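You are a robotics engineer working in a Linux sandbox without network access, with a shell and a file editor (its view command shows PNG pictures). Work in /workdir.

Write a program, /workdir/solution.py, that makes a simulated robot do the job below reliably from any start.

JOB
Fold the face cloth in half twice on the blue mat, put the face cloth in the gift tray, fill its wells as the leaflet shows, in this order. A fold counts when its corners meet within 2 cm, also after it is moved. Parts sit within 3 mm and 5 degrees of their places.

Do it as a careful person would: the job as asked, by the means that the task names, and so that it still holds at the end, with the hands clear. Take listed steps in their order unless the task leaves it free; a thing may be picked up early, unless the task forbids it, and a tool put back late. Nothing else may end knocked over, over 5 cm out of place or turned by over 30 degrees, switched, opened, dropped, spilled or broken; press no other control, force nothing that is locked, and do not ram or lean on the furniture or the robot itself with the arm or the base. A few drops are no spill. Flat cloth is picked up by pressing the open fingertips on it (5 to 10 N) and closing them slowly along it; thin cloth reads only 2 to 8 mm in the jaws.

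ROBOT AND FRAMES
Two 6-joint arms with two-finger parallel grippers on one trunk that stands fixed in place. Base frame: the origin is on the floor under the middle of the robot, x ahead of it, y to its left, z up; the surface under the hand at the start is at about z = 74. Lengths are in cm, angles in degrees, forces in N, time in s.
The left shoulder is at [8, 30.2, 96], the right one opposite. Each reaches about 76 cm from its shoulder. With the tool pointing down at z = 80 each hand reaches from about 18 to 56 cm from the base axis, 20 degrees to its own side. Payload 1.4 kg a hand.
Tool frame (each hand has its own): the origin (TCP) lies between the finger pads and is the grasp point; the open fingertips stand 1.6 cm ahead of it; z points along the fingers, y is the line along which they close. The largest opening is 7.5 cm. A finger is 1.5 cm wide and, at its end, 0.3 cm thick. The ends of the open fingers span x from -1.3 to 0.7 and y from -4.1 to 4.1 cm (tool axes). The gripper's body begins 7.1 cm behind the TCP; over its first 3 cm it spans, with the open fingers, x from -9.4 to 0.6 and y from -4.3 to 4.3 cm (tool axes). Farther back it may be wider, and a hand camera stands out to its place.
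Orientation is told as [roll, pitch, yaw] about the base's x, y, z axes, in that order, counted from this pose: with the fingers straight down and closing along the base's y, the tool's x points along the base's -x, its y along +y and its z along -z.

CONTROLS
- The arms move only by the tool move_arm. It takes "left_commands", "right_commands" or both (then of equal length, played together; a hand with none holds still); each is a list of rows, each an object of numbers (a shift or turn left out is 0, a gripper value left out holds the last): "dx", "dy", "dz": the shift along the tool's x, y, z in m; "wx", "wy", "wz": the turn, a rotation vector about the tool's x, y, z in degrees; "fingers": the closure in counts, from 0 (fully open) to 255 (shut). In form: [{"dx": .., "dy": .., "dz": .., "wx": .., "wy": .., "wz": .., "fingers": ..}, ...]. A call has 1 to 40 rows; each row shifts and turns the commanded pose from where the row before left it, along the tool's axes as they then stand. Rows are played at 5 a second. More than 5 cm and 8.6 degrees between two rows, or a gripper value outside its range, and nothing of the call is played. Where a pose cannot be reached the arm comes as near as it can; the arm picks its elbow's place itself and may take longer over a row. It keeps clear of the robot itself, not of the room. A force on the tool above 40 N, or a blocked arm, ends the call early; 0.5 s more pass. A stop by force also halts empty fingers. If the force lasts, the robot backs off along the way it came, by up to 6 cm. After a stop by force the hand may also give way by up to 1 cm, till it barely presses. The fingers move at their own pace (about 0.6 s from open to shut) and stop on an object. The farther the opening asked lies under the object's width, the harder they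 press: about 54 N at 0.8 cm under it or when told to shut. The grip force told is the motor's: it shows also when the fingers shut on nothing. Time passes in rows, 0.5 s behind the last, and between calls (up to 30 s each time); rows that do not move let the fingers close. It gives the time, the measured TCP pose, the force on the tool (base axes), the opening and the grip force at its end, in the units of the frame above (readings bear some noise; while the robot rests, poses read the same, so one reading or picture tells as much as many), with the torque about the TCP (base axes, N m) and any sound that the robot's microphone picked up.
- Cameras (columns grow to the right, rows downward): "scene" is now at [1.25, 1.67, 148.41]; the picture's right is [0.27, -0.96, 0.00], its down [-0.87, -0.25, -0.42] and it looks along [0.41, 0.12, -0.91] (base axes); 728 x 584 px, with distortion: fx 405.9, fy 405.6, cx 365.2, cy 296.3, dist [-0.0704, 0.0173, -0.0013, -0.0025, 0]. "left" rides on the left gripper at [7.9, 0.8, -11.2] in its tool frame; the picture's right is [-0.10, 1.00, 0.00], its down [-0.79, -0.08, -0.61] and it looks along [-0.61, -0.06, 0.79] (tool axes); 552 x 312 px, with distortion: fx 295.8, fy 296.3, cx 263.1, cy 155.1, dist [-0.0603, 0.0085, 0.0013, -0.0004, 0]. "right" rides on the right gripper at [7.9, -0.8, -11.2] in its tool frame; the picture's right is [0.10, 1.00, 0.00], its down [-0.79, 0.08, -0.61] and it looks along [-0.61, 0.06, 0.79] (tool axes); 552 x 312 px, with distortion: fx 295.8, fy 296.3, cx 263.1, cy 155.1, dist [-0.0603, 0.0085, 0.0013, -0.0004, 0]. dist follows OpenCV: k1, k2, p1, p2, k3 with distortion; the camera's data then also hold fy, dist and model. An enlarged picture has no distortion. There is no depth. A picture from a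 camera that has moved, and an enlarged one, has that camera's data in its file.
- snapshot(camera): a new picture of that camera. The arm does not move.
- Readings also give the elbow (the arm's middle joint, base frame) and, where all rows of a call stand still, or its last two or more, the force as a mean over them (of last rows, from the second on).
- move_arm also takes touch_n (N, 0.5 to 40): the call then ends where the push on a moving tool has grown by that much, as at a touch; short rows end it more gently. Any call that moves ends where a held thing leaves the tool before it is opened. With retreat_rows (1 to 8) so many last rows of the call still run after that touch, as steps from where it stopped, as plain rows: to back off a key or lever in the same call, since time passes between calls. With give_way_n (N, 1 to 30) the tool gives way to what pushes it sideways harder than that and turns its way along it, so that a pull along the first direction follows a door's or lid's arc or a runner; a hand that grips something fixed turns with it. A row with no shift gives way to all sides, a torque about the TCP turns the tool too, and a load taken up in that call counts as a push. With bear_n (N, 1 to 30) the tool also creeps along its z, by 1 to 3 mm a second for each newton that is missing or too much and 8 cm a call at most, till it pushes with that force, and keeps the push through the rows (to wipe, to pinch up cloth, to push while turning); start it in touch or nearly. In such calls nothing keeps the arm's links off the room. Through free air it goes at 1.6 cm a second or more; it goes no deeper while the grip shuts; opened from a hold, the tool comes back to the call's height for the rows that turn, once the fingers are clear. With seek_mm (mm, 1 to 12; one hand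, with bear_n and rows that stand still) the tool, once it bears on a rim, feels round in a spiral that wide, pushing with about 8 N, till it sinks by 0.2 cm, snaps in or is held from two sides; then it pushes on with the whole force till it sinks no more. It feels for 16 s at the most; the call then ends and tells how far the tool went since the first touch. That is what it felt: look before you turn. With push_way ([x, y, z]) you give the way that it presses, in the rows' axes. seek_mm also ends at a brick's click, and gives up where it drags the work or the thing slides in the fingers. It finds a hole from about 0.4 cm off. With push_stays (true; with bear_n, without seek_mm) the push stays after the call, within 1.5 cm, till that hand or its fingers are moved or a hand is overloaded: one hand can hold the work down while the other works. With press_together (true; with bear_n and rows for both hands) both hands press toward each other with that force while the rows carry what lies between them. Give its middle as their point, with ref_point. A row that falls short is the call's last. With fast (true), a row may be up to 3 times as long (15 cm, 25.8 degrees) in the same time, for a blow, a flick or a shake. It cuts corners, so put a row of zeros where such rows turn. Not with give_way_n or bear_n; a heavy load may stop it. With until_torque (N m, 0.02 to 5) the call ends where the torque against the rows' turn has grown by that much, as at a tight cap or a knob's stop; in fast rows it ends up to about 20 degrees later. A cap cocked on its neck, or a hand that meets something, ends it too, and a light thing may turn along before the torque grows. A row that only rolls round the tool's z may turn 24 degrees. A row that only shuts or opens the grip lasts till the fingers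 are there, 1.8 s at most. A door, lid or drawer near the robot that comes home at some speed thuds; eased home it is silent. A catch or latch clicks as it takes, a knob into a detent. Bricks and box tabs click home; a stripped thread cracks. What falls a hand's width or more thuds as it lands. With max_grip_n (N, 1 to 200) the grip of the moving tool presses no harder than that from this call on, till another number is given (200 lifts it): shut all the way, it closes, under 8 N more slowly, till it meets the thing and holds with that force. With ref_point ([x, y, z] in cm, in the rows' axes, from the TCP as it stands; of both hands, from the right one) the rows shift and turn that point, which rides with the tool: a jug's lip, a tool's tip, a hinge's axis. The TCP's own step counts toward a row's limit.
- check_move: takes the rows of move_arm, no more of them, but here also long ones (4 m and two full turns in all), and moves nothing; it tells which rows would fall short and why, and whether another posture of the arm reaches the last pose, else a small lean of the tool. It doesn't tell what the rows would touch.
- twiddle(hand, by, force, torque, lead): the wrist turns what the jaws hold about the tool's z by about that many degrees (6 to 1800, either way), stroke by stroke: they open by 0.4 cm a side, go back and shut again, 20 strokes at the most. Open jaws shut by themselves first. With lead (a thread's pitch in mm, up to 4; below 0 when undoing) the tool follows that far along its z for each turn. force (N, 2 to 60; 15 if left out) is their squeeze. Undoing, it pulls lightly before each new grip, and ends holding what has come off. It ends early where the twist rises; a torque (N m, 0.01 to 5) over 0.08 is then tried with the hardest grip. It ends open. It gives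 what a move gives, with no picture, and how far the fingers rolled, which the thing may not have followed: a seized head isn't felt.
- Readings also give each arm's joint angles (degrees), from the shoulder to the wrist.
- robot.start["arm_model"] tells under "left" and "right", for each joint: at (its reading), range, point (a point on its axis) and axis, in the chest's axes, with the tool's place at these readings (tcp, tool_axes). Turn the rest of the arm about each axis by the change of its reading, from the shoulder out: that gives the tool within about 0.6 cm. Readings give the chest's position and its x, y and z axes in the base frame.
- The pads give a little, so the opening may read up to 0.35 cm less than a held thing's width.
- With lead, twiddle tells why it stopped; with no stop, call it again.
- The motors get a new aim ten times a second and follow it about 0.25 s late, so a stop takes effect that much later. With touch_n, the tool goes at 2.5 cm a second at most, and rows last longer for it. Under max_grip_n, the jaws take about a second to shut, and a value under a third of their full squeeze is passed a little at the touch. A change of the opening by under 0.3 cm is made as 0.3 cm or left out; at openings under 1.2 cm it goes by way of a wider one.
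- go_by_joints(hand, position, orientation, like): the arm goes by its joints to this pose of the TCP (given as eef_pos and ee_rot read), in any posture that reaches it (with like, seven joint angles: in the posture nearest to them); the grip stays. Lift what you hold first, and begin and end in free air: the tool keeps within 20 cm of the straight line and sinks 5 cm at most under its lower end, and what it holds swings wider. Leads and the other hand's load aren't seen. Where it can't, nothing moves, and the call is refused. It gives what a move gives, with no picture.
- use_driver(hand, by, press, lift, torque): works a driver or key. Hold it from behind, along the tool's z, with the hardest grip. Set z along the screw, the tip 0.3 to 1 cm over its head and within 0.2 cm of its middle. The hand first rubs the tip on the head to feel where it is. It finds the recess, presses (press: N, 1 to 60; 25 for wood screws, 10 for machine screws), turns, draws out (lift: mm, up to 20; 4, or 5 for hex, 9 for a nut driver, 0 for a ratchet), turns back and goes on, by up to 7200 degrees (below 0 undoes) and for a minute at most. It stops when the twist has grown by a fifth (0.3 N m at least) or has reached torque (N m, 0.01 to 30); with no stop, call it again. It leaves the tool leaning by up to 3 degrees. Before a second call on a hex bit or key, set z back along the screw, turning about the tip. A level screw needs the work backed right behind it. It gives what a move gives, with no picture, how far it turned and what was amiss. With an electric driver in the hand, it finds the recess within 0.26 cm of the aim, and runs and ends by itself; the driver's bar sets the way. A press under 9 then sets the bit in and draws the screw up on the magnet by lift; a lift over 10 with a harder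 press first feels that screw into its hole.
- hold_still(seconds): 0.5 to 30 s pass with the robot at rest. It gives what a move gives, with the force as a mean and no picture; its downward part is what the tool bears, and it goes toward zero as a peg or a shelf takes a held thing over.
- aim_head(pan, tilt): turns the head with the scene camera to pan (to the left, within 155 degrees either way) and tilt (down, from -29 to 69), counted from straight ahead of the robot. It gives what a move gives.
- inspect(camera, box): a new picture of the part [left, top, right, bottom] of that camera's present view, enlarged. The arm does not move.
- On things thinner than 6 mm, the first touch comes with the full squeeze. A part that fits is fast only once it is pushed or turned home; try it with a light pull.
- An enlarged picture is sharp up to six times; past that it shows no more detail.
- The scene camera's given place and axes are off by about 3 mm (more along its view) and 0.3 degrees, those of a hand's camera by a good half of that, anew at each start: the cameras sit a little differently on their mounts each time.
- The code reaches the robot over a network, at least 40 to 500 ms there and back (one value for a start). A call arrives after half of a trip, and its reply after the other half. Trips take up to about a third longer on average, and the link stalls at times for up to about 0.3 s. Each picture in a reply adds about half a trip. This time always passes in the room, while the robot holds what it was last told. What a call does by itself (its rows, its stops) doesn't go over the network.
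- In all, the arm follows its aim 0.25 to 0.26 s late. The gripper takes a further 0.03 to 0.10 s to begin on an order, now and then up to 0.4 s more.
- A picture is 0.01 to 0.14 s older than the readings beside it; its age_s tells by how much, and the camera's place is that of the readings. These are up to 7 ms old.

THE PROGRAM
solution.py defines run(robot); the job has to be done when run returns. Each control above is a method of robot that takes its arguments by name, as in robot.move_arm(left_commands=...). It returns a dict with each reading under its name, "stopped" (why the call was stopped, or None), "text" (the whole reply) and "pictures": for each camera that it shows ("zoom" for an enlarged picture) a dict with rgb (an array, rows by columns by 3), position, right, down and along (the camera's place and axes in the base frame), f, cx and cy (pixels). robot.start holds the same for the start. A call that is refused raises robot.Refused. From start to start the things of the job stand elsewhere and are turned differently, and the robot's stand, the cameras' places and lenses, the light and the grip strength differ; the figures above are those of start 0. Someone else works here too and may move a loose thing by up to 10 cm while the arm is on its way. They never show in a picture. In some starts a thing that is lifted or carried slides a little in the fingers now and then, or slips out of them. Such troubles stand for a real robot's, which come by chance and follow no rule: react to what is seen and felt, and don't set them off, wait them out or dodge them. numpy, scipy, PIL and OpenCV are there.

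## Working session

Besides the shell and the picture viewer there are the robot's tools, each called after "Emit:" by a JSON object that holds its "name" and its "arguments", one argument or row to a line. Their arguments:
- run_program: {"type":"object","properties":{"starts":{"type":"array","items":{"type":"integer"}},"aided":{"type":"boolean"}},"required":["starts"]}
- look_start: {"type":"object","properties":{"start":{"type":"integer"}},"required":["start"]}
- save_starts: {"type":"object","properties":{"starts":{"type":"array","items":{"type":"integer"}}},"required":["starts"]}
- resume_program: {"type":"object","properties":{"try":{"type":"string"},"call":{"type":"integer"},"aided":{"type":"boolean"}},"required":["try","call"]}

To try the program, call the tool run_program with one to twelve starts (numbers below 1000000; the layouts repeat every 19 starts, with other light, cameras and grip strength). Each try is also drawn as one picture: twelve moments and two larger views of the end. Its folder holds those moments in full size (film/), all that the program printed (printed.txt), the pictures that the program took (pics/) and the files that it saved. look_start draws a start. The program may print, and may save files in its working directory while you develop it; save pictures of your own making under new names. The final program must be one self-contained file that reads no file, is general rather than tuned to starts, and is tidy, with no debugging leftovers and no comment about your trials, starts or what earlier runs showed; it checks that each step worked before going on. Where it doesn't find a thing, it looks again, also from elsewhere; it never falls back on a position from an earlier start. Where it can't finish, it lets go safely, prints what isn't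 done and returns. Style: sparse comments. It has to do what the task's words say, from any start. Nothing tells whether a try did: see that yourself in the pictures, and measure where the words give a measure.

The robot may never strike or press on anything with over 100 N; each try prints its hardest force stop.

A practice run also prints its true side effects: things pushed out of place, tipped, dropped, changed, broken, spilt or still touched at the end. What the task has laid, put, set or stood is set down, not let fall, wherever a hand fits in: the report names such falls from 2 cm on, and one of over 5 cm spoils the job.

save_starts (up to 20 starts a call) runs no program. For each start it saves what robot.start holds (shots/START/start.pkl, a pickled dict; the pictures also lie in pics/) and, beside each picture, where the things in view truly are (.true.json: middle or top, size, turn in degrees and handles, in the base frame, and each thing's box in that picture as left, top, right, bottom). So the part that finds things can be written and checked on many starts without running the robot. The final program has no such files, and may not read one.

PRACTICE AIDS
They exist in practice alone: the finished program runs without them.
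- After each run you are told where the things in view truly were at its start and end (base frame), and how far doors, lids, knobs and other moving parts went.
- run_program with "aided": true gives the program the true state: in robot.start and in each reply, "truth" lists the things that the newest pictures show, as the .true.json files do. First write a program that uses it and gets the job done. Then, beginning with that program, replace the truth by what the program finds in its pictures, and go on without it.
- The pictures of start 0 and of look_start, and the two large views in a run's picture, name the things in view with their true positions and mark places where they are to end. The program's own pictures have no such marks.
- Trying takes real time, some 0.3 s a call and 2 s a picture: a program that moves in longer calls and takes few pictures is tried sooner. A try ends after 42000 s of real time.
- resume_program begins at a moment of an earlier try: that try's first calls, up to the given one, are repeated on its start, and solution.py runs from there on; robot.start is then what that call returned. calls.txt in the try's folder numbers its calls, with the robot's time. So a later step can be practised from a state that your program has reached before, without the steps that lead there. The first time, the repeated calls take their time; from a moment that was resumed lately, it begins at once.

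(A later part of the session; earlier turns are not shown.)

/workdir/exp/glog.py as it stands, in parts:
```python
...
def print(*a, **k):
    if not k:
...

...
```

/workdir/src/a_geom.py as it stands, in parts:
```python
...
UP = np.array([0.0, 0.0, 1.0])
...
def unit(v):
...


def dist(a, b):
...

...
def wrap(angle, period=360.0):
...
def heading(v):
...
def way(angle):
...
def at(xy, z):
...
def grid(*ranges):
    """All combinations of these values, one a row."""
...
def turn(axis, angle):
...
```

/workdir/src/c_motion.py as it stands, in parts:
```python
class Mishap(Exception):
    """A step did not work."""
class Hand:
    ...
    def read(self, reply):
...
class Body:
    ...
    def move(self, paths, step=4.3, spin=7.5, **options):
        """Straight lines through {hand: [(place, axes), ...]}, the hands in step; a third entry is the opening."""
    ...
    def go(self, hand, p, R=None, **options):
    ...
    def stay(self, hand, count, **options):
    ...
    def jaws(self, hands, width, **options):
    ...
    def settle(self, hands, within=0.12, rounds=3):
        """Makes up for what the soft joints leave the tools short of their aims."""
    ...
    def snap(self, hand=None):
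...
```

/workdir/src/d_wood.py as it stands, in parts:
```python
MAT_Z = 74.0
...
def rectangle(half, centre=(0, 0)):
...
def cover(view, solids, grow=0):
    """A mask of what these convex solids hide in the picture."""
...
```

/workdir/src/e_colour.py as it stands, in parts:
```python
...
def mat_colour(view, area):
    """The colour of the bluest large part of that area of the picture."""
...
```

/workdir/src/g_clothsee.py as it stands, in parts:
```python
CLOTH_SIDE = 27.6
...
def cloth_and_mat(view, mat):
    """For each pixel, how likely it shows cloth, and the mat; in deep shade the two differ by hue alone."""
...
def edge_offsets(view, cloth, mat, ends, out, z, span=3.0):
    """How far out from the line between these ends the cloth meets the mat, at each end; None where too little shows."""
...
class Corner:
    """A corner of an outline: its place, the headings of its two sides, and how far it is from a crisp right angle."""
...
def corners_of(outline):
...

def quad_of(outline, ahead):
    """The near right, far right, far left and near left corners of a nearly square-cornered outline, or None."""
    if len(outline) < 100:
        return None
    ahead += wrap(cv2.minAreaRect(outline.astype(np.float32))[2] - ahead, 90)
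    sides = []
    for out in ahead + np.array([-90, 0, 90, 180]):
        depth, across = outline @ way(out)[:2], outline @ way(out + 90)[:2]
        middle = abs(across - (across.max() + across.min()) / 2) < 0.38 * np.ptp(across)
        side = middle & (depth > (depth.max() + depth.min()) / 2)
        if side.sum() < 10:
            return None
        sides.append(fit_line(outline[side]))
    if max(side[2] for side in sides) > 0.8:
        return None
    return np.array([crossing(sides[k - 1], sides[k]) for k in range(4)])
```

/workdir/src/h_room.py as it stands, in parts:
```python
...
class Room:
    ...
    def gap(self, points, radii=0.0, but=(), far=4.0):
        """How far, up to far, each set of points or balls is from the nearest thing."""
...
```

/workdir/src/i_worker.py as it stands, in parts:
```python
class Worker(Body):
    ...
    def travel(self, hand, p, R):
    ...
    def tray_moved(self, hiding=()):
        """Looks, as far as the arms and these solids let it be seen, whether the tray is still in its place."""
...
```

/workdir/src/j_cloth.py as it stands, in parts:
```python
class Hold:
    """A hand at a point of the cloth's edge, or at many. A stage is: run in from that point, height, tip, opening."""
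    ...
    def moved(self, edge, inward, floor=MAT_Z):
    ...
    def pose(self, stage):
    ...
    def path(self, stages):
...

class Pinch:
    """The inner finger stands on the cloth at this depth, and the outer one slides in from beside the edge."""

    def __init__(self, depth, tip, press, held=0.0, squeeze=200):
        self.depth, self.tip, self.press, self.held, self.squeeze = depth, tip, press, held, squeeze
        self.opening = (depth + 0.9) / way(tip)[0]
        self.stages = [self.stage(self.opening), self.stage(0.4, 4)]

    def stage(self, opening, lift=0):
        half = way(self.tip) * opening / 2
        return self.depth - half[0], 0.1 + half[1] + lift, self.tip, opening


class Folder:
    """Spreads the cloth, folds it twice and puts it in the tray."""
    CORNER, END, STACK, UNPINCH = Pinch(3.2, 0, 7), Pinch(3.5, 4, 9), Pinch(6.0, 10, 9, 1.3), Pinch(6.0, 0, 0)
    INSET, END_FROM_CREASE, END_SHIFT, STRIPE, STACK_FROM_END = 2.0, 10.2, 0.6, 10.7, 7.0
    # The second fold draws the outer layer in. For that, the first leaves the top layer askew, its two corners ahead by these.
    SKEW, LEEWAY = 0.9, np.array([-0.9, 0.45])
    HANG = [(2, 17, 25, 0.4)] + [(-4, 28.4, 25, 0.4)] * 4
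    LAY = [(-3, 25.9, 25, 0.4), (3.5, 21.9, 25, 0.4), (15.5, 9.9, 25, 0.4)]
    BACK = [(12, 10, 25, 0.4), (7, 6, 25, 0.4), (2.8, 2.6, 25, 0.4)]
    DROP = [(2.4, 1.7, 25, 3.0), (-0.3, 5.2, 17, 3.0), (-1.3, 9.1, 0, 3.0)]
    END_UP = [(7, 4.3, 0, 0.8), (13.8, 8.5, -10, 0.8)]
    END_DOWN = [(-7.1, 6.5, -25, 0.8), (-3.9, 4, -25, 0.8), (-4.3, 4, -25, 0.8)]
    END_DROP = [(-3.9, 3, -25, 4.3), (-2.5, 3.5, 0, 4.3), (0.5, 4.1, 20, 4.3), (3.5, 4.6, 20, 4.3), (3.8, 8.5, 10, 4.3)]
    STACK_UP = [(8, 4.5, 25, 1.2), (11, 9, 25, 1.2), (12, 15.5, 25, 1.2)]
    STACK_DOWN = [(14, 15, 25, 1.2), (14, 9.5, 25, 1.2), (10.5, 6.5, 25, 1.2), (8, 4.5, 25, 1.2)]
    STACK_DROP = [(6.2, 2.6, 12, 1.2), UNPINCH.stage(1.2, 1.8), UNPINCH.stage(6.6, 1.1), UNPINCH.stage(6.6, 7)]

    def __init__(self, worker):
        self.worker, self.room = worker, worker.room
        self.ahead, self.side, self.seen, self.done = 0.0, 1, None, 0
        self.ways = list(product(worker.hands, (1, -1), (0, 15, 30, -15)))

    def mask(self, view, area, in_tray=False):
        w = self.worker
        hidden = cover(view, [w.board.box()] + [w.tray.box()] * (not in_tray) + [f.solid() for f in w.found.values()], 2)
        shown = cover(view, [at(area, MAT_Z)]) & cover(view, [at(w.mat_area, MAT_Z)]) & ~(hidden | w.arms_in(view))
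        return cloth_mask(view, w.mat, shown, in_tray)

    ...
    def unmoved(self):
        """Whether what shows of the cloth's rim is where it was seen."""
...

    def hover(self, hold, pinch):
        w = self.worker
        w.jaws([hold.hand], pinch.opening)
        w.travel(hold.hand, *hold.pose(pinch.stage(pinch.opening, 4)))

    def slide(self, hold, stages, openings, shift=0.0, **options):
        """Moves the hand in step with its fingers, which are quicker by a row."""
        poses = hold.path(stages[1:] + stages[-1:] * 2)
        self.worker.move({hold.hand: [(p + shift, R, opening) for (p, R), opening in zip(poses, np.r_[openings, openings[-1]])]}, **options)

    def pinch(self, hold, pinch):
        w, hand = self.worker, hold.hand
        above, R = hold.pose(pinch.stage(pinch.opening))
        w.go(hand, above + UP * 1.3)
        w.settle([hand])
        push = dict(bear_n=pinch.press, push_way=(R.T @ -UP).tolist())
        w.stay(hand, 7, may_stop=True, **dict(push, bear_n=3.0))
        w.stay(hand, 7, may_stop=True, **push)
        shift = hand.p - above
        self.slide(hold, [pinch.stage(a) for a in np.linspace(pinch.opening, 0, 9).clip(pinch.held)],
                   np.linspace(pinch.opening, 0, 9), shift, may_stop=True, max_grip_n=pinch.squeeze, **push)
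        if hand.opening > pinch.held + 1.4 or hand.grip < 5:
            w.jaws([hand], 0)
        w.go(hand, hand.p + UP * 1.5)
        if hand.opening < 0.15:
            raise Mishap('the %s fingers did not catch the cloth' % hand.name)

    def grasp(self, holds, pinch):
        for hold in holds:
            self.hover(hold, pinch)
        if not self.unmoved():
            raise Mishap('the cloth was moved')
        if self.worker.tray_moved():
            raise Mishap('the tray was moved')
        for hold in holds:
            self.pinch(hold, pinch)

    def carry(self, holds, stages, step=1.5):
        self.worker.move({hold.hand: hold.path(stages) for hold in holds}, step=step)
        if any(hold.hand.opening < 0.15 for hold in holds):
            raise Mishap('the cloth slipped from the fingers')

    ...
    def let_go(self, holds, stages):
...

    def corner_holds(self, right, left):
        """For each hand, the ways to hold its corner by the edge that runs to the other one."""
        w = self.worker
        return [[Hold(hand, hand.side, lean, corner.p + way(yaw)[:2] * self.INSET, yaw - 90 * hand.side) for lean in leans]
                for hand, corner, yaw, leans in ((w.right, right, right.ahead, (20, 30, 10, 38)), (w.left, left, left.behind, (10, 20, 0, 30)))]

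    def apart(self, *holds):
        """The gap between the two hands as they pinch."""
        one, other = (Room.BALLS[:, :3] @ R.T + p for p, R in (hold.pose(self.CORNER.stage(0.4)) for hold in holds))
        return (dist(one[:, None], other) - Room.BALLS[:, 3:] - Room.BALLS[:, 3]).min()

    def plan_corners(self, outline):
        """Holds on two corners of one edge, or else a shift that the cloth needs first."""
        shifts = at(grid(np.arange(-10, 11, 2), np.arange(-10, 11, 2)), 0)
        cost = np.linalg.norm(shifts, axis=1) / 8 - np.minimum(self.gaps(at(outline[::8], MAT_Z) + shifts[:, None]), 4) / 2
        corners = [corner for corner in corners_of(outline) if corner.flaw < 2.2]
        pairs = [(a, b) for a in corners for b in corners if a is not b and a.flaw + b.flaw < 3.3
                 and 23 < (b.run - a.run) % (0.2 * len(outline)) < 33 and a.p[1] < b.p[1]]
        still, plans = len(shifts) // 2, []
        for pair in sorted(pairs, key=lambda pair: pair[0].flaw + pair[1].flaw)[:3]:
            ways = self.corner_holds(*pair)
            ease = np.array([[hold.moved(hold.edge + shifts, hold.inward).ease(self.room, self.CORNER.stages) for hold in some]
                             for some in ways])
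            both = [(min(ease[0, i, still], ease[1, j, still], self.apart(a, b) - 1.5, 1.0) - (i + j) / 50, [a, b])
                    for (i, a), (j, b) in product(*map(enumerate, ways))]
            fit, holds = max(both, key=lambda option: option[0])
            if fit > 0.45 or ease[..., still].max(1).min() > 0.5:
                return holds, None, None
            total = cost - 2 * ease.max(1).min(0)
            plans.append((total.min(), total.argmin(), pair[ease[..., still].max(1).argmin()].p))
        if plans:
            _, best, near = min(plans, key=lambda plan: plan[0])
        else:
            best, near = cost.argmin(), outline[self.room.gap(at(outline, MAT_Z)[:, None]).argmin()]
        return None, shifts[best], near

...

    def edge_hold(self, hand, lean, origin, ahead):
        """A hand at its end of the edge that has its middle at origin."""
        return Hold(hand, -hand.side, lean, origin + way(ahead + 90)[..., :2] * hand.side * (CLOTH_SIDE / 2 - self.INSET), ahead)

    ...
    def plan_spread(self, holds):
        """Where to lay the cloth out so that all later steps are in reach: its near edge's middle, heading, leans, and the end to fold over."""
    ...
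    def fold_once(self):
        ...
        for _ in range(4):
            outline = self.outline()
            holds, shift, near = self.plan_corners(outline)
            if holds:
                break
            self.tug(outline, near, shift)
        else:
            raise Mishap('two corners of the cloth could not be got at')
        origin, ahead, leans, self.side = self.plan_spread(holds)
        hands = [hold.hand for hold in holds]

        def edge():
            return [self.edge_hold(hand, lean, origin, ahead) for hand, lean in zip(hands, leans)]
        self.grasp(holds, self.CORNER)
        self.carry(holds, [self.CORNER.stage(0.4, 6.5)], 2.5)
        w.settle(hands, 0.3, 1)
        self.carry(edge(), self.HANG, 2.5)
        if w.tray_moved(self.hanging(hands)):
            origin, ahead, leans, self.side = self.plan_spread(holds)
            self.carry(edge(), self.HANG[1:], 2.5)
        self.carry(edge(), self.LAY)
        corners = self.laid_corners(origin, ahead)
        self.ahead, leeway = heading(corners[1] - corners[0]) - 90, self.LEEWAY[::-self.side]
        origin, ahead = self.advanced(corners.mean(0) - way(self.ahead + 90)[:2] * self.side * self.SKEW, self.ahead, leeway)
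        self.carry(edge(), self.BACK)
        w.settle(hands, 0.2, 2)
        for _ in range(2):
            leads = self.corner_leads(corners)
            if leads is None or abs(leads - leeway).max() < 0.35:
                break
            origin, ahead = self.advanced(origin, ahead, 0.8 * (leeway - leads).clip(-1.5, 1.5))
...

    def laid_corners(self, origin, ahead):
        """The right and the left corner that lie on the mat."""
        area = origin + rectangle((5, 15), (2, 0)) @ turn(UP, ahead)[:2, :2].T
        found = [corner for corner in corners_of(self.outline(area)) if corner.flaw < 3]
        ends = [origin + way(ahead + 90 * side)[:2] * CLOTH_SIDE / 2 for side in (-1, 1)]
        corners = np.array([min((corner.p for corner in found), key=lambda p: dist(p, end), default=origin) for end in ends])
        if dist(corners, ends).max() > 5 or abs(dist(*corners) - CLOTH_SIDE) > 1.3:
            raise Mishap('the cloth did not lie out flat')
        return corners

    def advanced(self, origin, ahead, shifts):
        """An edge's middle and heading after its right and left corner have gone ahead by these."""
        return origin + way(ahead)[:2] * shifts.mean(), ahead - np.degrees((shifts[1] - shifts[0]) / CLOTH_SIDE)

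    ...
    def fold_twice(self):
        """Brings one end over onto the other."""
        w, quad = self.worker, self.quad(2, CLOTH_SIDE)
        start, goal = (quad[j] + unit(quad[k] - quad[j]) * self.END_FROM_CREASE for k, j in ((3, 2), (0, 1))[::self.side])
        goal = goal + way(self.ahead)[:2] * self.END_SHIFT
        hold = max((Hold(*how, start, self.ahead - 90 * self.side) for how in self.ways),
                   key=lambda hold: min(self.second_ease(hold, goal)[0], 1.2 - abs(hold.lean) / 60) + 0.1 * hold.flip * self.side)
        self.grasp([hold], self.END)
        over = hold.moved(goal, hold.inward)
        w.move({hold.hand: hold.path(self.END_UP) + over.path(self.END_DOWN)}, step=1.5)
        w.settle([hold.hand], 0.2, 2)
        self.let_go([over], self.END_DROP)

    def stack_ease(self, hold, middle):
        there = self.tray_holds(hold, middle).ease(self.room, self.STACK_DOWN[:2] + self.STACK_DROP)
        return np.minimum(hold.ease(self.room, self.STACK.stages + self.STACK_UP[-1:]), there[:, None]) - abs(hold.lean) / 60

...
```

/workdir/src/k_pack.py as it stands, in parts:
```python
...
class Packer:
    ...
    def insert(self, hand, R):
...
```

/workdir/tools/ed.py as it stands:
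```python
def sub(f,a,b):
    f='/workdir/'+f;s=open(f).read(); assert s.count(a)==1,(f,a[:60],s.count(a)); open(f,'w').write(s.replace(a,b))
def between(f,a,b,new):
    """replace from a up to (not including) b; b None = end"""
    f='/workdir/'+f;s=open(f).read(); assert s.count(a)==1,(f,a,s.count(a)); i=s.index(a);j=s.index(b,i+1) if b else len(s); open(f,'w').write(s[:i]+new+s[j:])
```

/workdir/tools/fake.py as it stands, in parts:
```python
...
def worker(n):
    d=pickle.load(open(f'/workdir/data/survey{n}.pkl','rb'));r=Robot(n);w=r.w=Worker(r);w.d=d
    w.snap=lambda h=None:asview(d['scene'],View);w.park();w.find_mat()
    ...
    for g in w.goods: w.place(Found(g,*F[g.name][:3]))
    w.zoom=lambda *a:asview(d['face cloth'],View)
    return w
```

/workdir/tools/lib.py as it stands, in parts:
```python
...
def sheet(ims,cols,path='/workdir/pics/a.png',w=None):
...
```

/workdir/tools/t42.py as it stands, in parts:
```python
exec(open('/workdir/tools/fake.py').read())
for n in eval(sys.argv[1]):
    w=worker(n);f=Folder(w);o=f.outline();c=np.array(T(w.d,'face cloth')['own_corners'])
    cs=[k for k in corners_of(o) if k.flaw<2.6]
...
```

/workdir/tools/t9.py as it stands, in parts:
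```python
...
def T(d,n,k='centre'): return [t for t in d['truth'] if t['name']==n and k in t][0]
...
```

```bash
cd /workdir; cp -r src old/src_1229_14; python3 - <<'E'
import sys; sys.path.insert(0,'tools')
from ed import *
F='src/j_cloth.py'
between(F,"class Pinch:","    def stage(self",'''class Pinch:
    """The inner finger stands on the cloth at this depth, and the outer one slides in from beside the edge."""

    def __init__(self, depth, tip, press=0, least=0.0, held=0.0):
        self.depth, self.tip, self.press, self.least, self.held = depth, tip, press, least, held
        self.opening = (depth + 0.9) / way(tip)[0]
        self.stages = [self.stage(self.opening), self.stage(0.4, 4)]

''')
between(F,"    CORNER, END, STACK, UNPINCH =","    HANG =",'''    CORNER, END, STACK, UNPINCH = Pinch(3.2, 0, 7, 0.15), Pinch(3.8, 4, 9, 0.58), Pinch(6.0, 10, 9, 0.5, 1.3), Pinch(6.0, 0)
    INSET, END_FROM_CREASE, END_SHIFT, STRIPE, STACK_FROM_END = 2.0, 9.8, 0.35, 10.7, 4.2
    # The second fold draws the outer layer in. For that, the first leaves the top layer askew, its two corners ahead by these.
    SKEW, LEEWAY = 1.1, np.array([-0.65, 0.8])
''')
between(F,"    END_DOWN =","    STACK_UP =",'''    END_DOWN = [(-7.3, 6.5, -25, 0.8), (-4.1, 4, -25, 0.8), (-4.5, 4, -25, 0.8)]
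    END_DROP = [(-4.1, 3, -25, 4.3), (-2.7, 3.5, 0, 4.3), (0.3, 4.1, 20, 4.3), (3.3, 4.6, 20, 4.3), (3.6, 8.5, 10, 4.3)]
''')
between(F,"    def hover(self","    def slide(",'''    def sighted(self, hold, height):
        """The hold, moved onto the cloth's edge as the hand's own camera sees it."""
        w, out = self.worker, -way(hold.inward)
        view, ends = w.snap(hold.hand), hold.edge + np.cross(UP, out) * [[-1.8], [1.8]]
        beside = cover(view, [np.vstack([ends + out * run for run in (-0.5, 2)])])
        shares = cloth_and_mat(view, mat_colour(view, beside) if beside.sum() > 100 else w.mat)
        offsets = edge_offsets(view, *shares, ends[:, :2], out, MAT_Z + height, 1.8)
        return hold if offsets is None else hold.moved(hold.edge + out * offsets.mean(), hold.inward)

''')
between(F,"    def pinch(self","    def carry(",'''    def pinch(self, hold, pinch):
        """Gives how far from its aim the hand came down."""
        w, hand = self.worker, hold.hand
        above, R = hold.pose(pinch.stage(pinch.opening))
        w.go(hand, above + UP * 1.3)
        w.settle([hand])
        push = dict(bear_n=pinch.press, push_way=(R.T @ -UP).tolist())
        w.stay(hand, 7, may_stop=True, **dict(push, bear_n=3.0))
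        w.stay(hand, 7, may_stop=True, **push)
        miss, openings = hand.p - above, np.linspace(pinch.opening, 0, 9)
        self.slide(hold, [pinch.stage(a) for a in openings.clip(pinch.held)], openings, miss, may_stop=True, max_grip_n=200, **push)
        if hand.opening > pinch.held + 1.4 or hand.grip < 5:
            w.jaws([hand], 0)
        caught = hand.opening
        w.go(hand, hand.p + UP * 1.5)
        if caught < pinch.least or hand.opening < 0.15:
            raise Mishap('the %s fingers did not catch the cloth' % hand.name)
        return miss

    def grasp(self, holds, pinch):
        w = self.worker
        for hold in holds:
            w.jaws([hold.hand], pinch.opening)
            w.travel(hold.hand, *hold.pose(pinch.stage(pinch.opening, 4)))
        if not self.unmoved():
            raise Mishap('the cloth was moved')
        if w.tray_moved():
            raise Mishap('the tray was moved')
        return [self.pinch(self.sighted(hold, 0.5), pinch) for hold in holds]

''')
between(F,"    def corner_holds(","    def apart(",'''    def corner_hold(self, hand, flip, lean, corner, yaw, side):
        """A hand on the edge that leaves the corner with that heading; side is 1 at the edge's left end."""
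        return Hold(hand, flip, lean, corner + way(yaw)[..., :2] * self.INSET, yaw - 90 * side)

    def corner_holds(self, ends):
        """For the right and the left hand, the ways to hold its end of an edge."""
        return [[self.corner_hold(hand, hand.side, lean, *end, hand.side) for lean in leans]
                for hand, end, leans in zip(self.worker.hands[::-1], ends, ((20, 30, 10, 38), (10, 20, 0, 30)))]

''')
between(F,"    def plan_corners(","    def edge_hold(",'''    def plan_corners(self, pairs):
        """Holds for both hands on one of these pairs of corners, or None."""
        for right, left in pairs:
            ways = self.corner_holds([(right.p, right.ahead), (left.p, left.behind)])
            ways = [[(hold.ease(self.room, self.CORNER.stages)[0], i, hold) for i, hold in enumerate(some)] for some in ways]
            fit, holds = max(((min(one, other, self.apart(a, b) - 1.5, 1.0) - (i + j) / 50, [a, b])
                              for (one, i, a), (other, j, b) in product(*ways)), key=lambda option: option[0])
            if fit > 0.45:
                return holds

    def gaps(self, rims):
        return np.minimum(self.room.gap(rims, far=5.0), rims[..., 0].min(-1) - self.worker.mat_front + 1)

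    def drags(self, outline, held, other, side):
        """Ways to drag one corner till its edge is taut: how well both hands then get at that edge, the hold, and where it ends."""
        goals = held.p + grid(np.arange(-20, 21, 2), np.arange(-20, 21, 2))
        goals = goals[dist(goals, other.p) > (25 if other.flaw < 2.2 else 32)]
        if held.flaw > 3.5 or not len(goals):
            return
        trails = goals + unit(other.p - goals) * np.minimum(dist(goals, other.p), 26.5)[:, None]
        rim, yaws = outline[::8], heading(trails - goals)
        share = (dist(rim, other.p) / (dist(rim, other.p) + dist(rim, held.p)))[:, None]
        swept = rim + share * (goals - held.p)[:, None] + (1 - share) * (trails - other.p)[:, None]
        value = np.minimum(self.gaps(at(swept, MAT_Z)), 3.5) / 2 - dist(goals, held.p) / 15 - held.flaw / 5
        ways = self.corner_holds([(goals, yaws), (trails, yaws + 180)][::-side])
        value += np.min([np.max([hold.ease(self.room, self.CORNER.stages) for hold in some], 0) for some in ways], 0).clip(-3, 1.3)
        some, yaw = np.argsort(-value)[:25], held.behind if side > 0 else held.ahead
        for how in self.ways:
            hold, there = self.corner_hold(*how, held.p, yaw, side), self.corner_hold(*how, goals[some], yaws[some], side)
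            ease = np.minimum(hold.ease(self.room, self.CORNER.stages), there.ease(self.room, self.DROP)).clip(max=1.0)
            total = value[some] + ease + 5 * (ease > 0.3) - abs(hold.lean) / 100 - abs(wrap(yaws[some] - yaw)) / 150
            best = total.argmax()
            if ease[best] > 0:
                yield total[best], hold, hold.moved(there.edge[best], there.inward[best])

    def plan_drag(self, outline, pairs):
        """Where no two corners show on one edge, a corner's edge is drawn out of the heap."""
        edges = [(pair[k], pair[1 - k], 2 * k - 1) for pair in pairs[:1] for k in (0, 1)]
        edges = edges or [(corner, Corner(outline, round((corner.run - side * CLOTH_SIDE) / 0.2)), side)
                          for corner in corners_of(outline)[:3] for side in (1, -1)]
        drags = [drag for edge in edges for drag in self.drags(outline, *edge)]
        if not drags:
            raise Mishap('no corner of the cloth is in reach')
        return max(drags, key=lambda drag: drag[0])[1:]

    def free_corners(self):
        """Holds on two corners of one edge; the cloth is dragged by one corner until there are such."""
        for _ in range(4):
            outline = self.outline()
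            pairs = corner_pairs(outline)
            holds = self.plan_corners(pairs)
            if holds:
                return holds
            hold, there = self.plan_drag(outline, pairs)
            self.grasp([hold], self.CORNER)
            self.carry([there], self.BACK[-1:])
            self.let_go([there], self.DROP)
        raise Mishap('two corners of the cloth could not be got at')

''')
between(F,"        w = self.worker\n        for _ in range(4):\n            outline = self.outline()\n            holds, shift","        origin, ahead, leans, self.side = self.plan_spread(holds)\n        hands","        w, holds = self.worker, self.free_corners()\n")
sub(F,'''        self.carry(edge(), self.LAY)
        corners = self.laid_corners(origin, ahead)
''','''        for again in range(3):
            self.carry(edge(), self.LAY[1::-1] + self.HANG[1:] if again else [], 2.5) if again else None
            self.carry(edge(), self.LAY)
            corners = self.laid_corners(origin, ahead)
            if corners is not None:
                break
        else:
            raise Mishap('the cloth did not lie out flat')
''')
sub(F,"            self.carry(edge(), self.LAY[1::-1] + self.HANG[1:] if again else [], 2.5) if again else None\n","            if again:\n                self.carry(edge(), self.LAY[1::-1] + self.HANG[1:], 2.5)\n")
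between(F,"    def laid_corners(","    def advanced(",'''    def laid_corners(self, origin, ahead):
        """The right and the left corner that lie on the mat; None unless a straight edge runs between them."""
        outline = self.outline(origin + rectangle((5, 15), (2, 0)) @ turn(UP, ahead)[:2, :2].T)
        found = [corner for corner in corners_of(outline) if corner.flaw < 3]
        ends = [origin + way(ahead + 90 * side)[:2] * CLOTH_SIDE / 2 for side in (-1, 1)]
        corners = np.array([min((corner.p for corner in found), key=lambda p: dist(p, end), default=origin) for end in ends])
        if dist(corners, ends).max() < 6 and abs(dist(*corners) - CLOTH_SIDE) < 1.3:
            run, off = ((outline - corners.mean(0)) @ turn(UP, heading(corners[1] - corners[0]))[:2, :2]).T
            if np.ptp(off[(abs(run) < 12.5) & (off > -4)]) < 0.85:
                return corners

''')
between(F,"        self.grasp([hold], self.END)","    def stack_ease(",'''        miss, = self.grasp([hold], self.END)
        over = hold.moved(goal, hold.inward)
        w.move({hold.hand: hold.path(self.END_UP) + over.path(self.END_DOWN)}, step=1.5)
        out = way(hold.inward)
        over = over.moved(self.sighted(over, 1.5).edge + miss - 2 * out * (miss @ out), over.inward)
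        self.carry([over], self.END_DOWN[-1:])
        w.settle([hold.hand], 0.15, 2)
        self.let_go([over], self.END_DROP)

''')
sub('src/g_clothsee.py','def quad_of(','''def corner_pairs(outline):
    """The right and the left corner of each edge that faces away from the robot, the crispest first."""
    corners = [corner for corner in corners_of(outline) if corner.flaw < 2.2]
    pairs = [(a, b) for a, b in product(corners, corners)
             if a.flaw + b.flaw < 3.3 and 23 < (b.run - a.run) % (0.2 * len(outline)) < 33 and a.p[1] < b.p[1]]
    return sorted(pairs, key=lambda pair: pair[0].flaw + pair[1].flaw)[:3]


def quad_of(''')
E
cat > tools/t41.py <<'E'
exec(open('/workdir/tools/fake.py').read())
ims=[]
for n in eval(sys.argv[1]):
    w=worker(n);f=Folder(w);o=f.outline();c=np.array(T(w.d,'face cloth')['own_corners']);pairs=corner_pairs(o)*('-n' not in sys.argv);t0=time.time()
    holds=f.plan_corners(pairs)
    print(n,len(pairs),[round(dist(k.p,c[i,:2]),1) for k,i in zip(pairs[0],(2,3))] if pairs else '',[h.lean for h in holds] if holds else 'DRAG',end=' ')
    if not holds:
        h,th=f.plan_drag(o,pairs);print(h.hand.name,h.flip,h.lean,h.edge[:2],'%.0f'%h.inward,th.edge[:2],'%.0f'%th.inward,h.ease(w.room,f.CORNER.stages),th.ease(w.room,f.DROP),'%.1fs'%(time.time()-t0),end='')
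        im=np.full((520,520,3),255,np.uint8);P=lambda p:np.round(np.c_[(62-np.reshape(p,(-1,np.shape(p)[-1]))[:,1])*6,(75-np.reshape(p,(-1,np.shape(p)[-1]))[:,0])*6]).astype(np.int32)
        for name,pr in w.room.prisms.items():
            for ol,top in pr: cv2.polylines(im,[P(ol)],True,(120,80,0),1)
        cv2.polylines(im,[P(o)],True,(200,0,200),2);cv2.arrowedLine(im,tuple(P(h.edge)[0]),tuple(P(th.edge)[0]),(255,0,0),2)
        cv2.putText(im,'L%d'%n,(10,70),0,.7,(0,0,0));ims.append(im[50:400])
    print()
sheet(ims,3,w=400)
E
python3 tools/t41.py 'range(19)'
```

```text
0 1 [np.float64(0.3), np.float64(0.4)] [38, 10] 
1 1 [np.float64(0.4), np.float64(0.4)] [20, 20] 
2 1 [np.float64(0.3), np.float64(0.4)] DRAG left 1 0 [45.5 31.6] -171 [42.8 39.6] -190 [1.8] [1.7] 1.5s
3 1 [np.float64(0.2), np.float64(0.3)] [20, 20] 
4 1 [np.float64(0.3), np.float64(0.5)] DRAG left 1 0 [49.3 11. ] -189 [43.1 19. ] -195 [1.8] [1.8] 1.8s
5 1 [np.float64(0.9), np.float64(0.8)] DRAG left 1 0 [43.4 18.8] -190 [44.8 27. ] -209 [1.8] [1.7] 1.7s
6 1 [np.float64(0.3), np.float64(0.3)] [20, 20] 
7 1 [np.float64(0.5), np.float64(0.3)] [10, 30] 
8 1 [np.float64(0.2), np.float64(0.4)] [30, 10] 
9 1 [np.float64(0.2), np.float64(0.4)] [20, 20] 
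10 1 [np.float64(0.7), np.float64(0.7)] [30, 10] 
11 1 [np.float64(0.7), np.float64(0.6)] [30, 10] 
12 1 [np.float64(0.1), np.float64(0.3)] DRAG left -1 0 [45.8 18.1] 131 [40.8 16.7] 165 [1.8] [1.8] 0.9s
13 1 [np.float64(0.3), np.float64(0.2)] DRAG left 1 0 [47.5  6.8] -176 [44.7 16.9] -200 [1.8] [1.1] 1.3s
14 1 [np.float64(0.6), np.float64(0.6)] [20, 20] 
15 1 [np.float64(0.8), np.float64(0.9)] DRAG left -1 -15 [28.3 15. ] 92 [31.2 10.7] 152 [1.8] [1.8] 1.0s
16 1 [np.float64(0.4), np.float64(0.5)] [20, 20] 
17 1 [np.float64(0.6), np.float64(0.5)] [30, 10] 
18 1 [np.float64(0.4), np.float64(0.6)] [20, 20] 
```

View /workdir/pics/a.png

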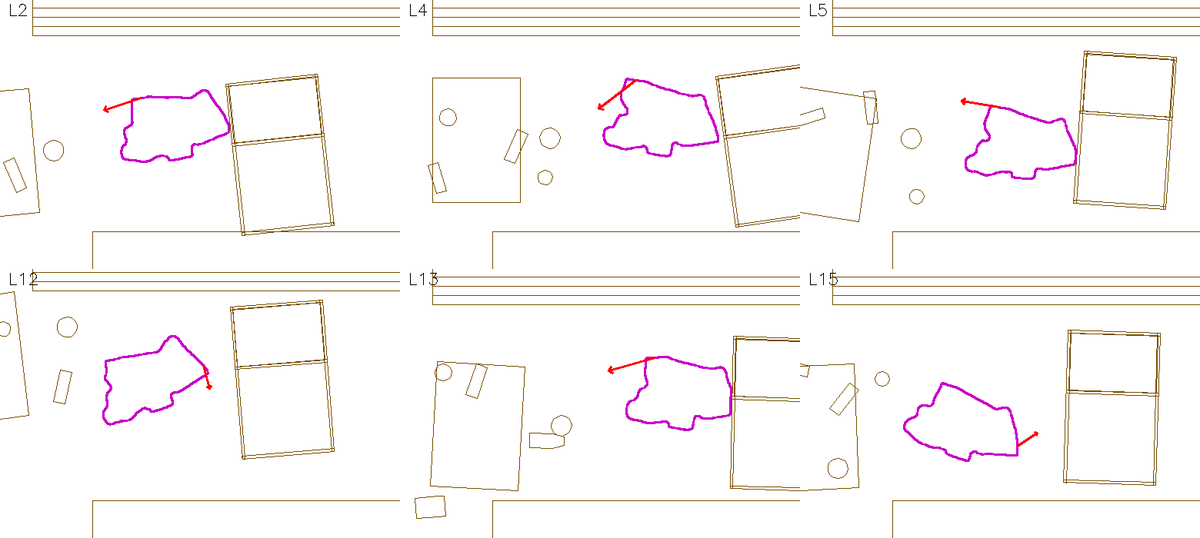

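```bash
cd /workdir && wc -l src/*.py
```

```text
   136 src/a_geom.py
    84 src/b_kin.py
   170 src/c_motion.py
   225 src/d_wood.py
    50 src/e_colour.py
   264 src/f_goods.py
   117 src/g_clothsee.py
    76 src/h_room.py
   217 src/i_worker.py
   433 src/j_cloth.py
   333 src/k_pack.py
    17 src/z_run.py
  2122 total
```

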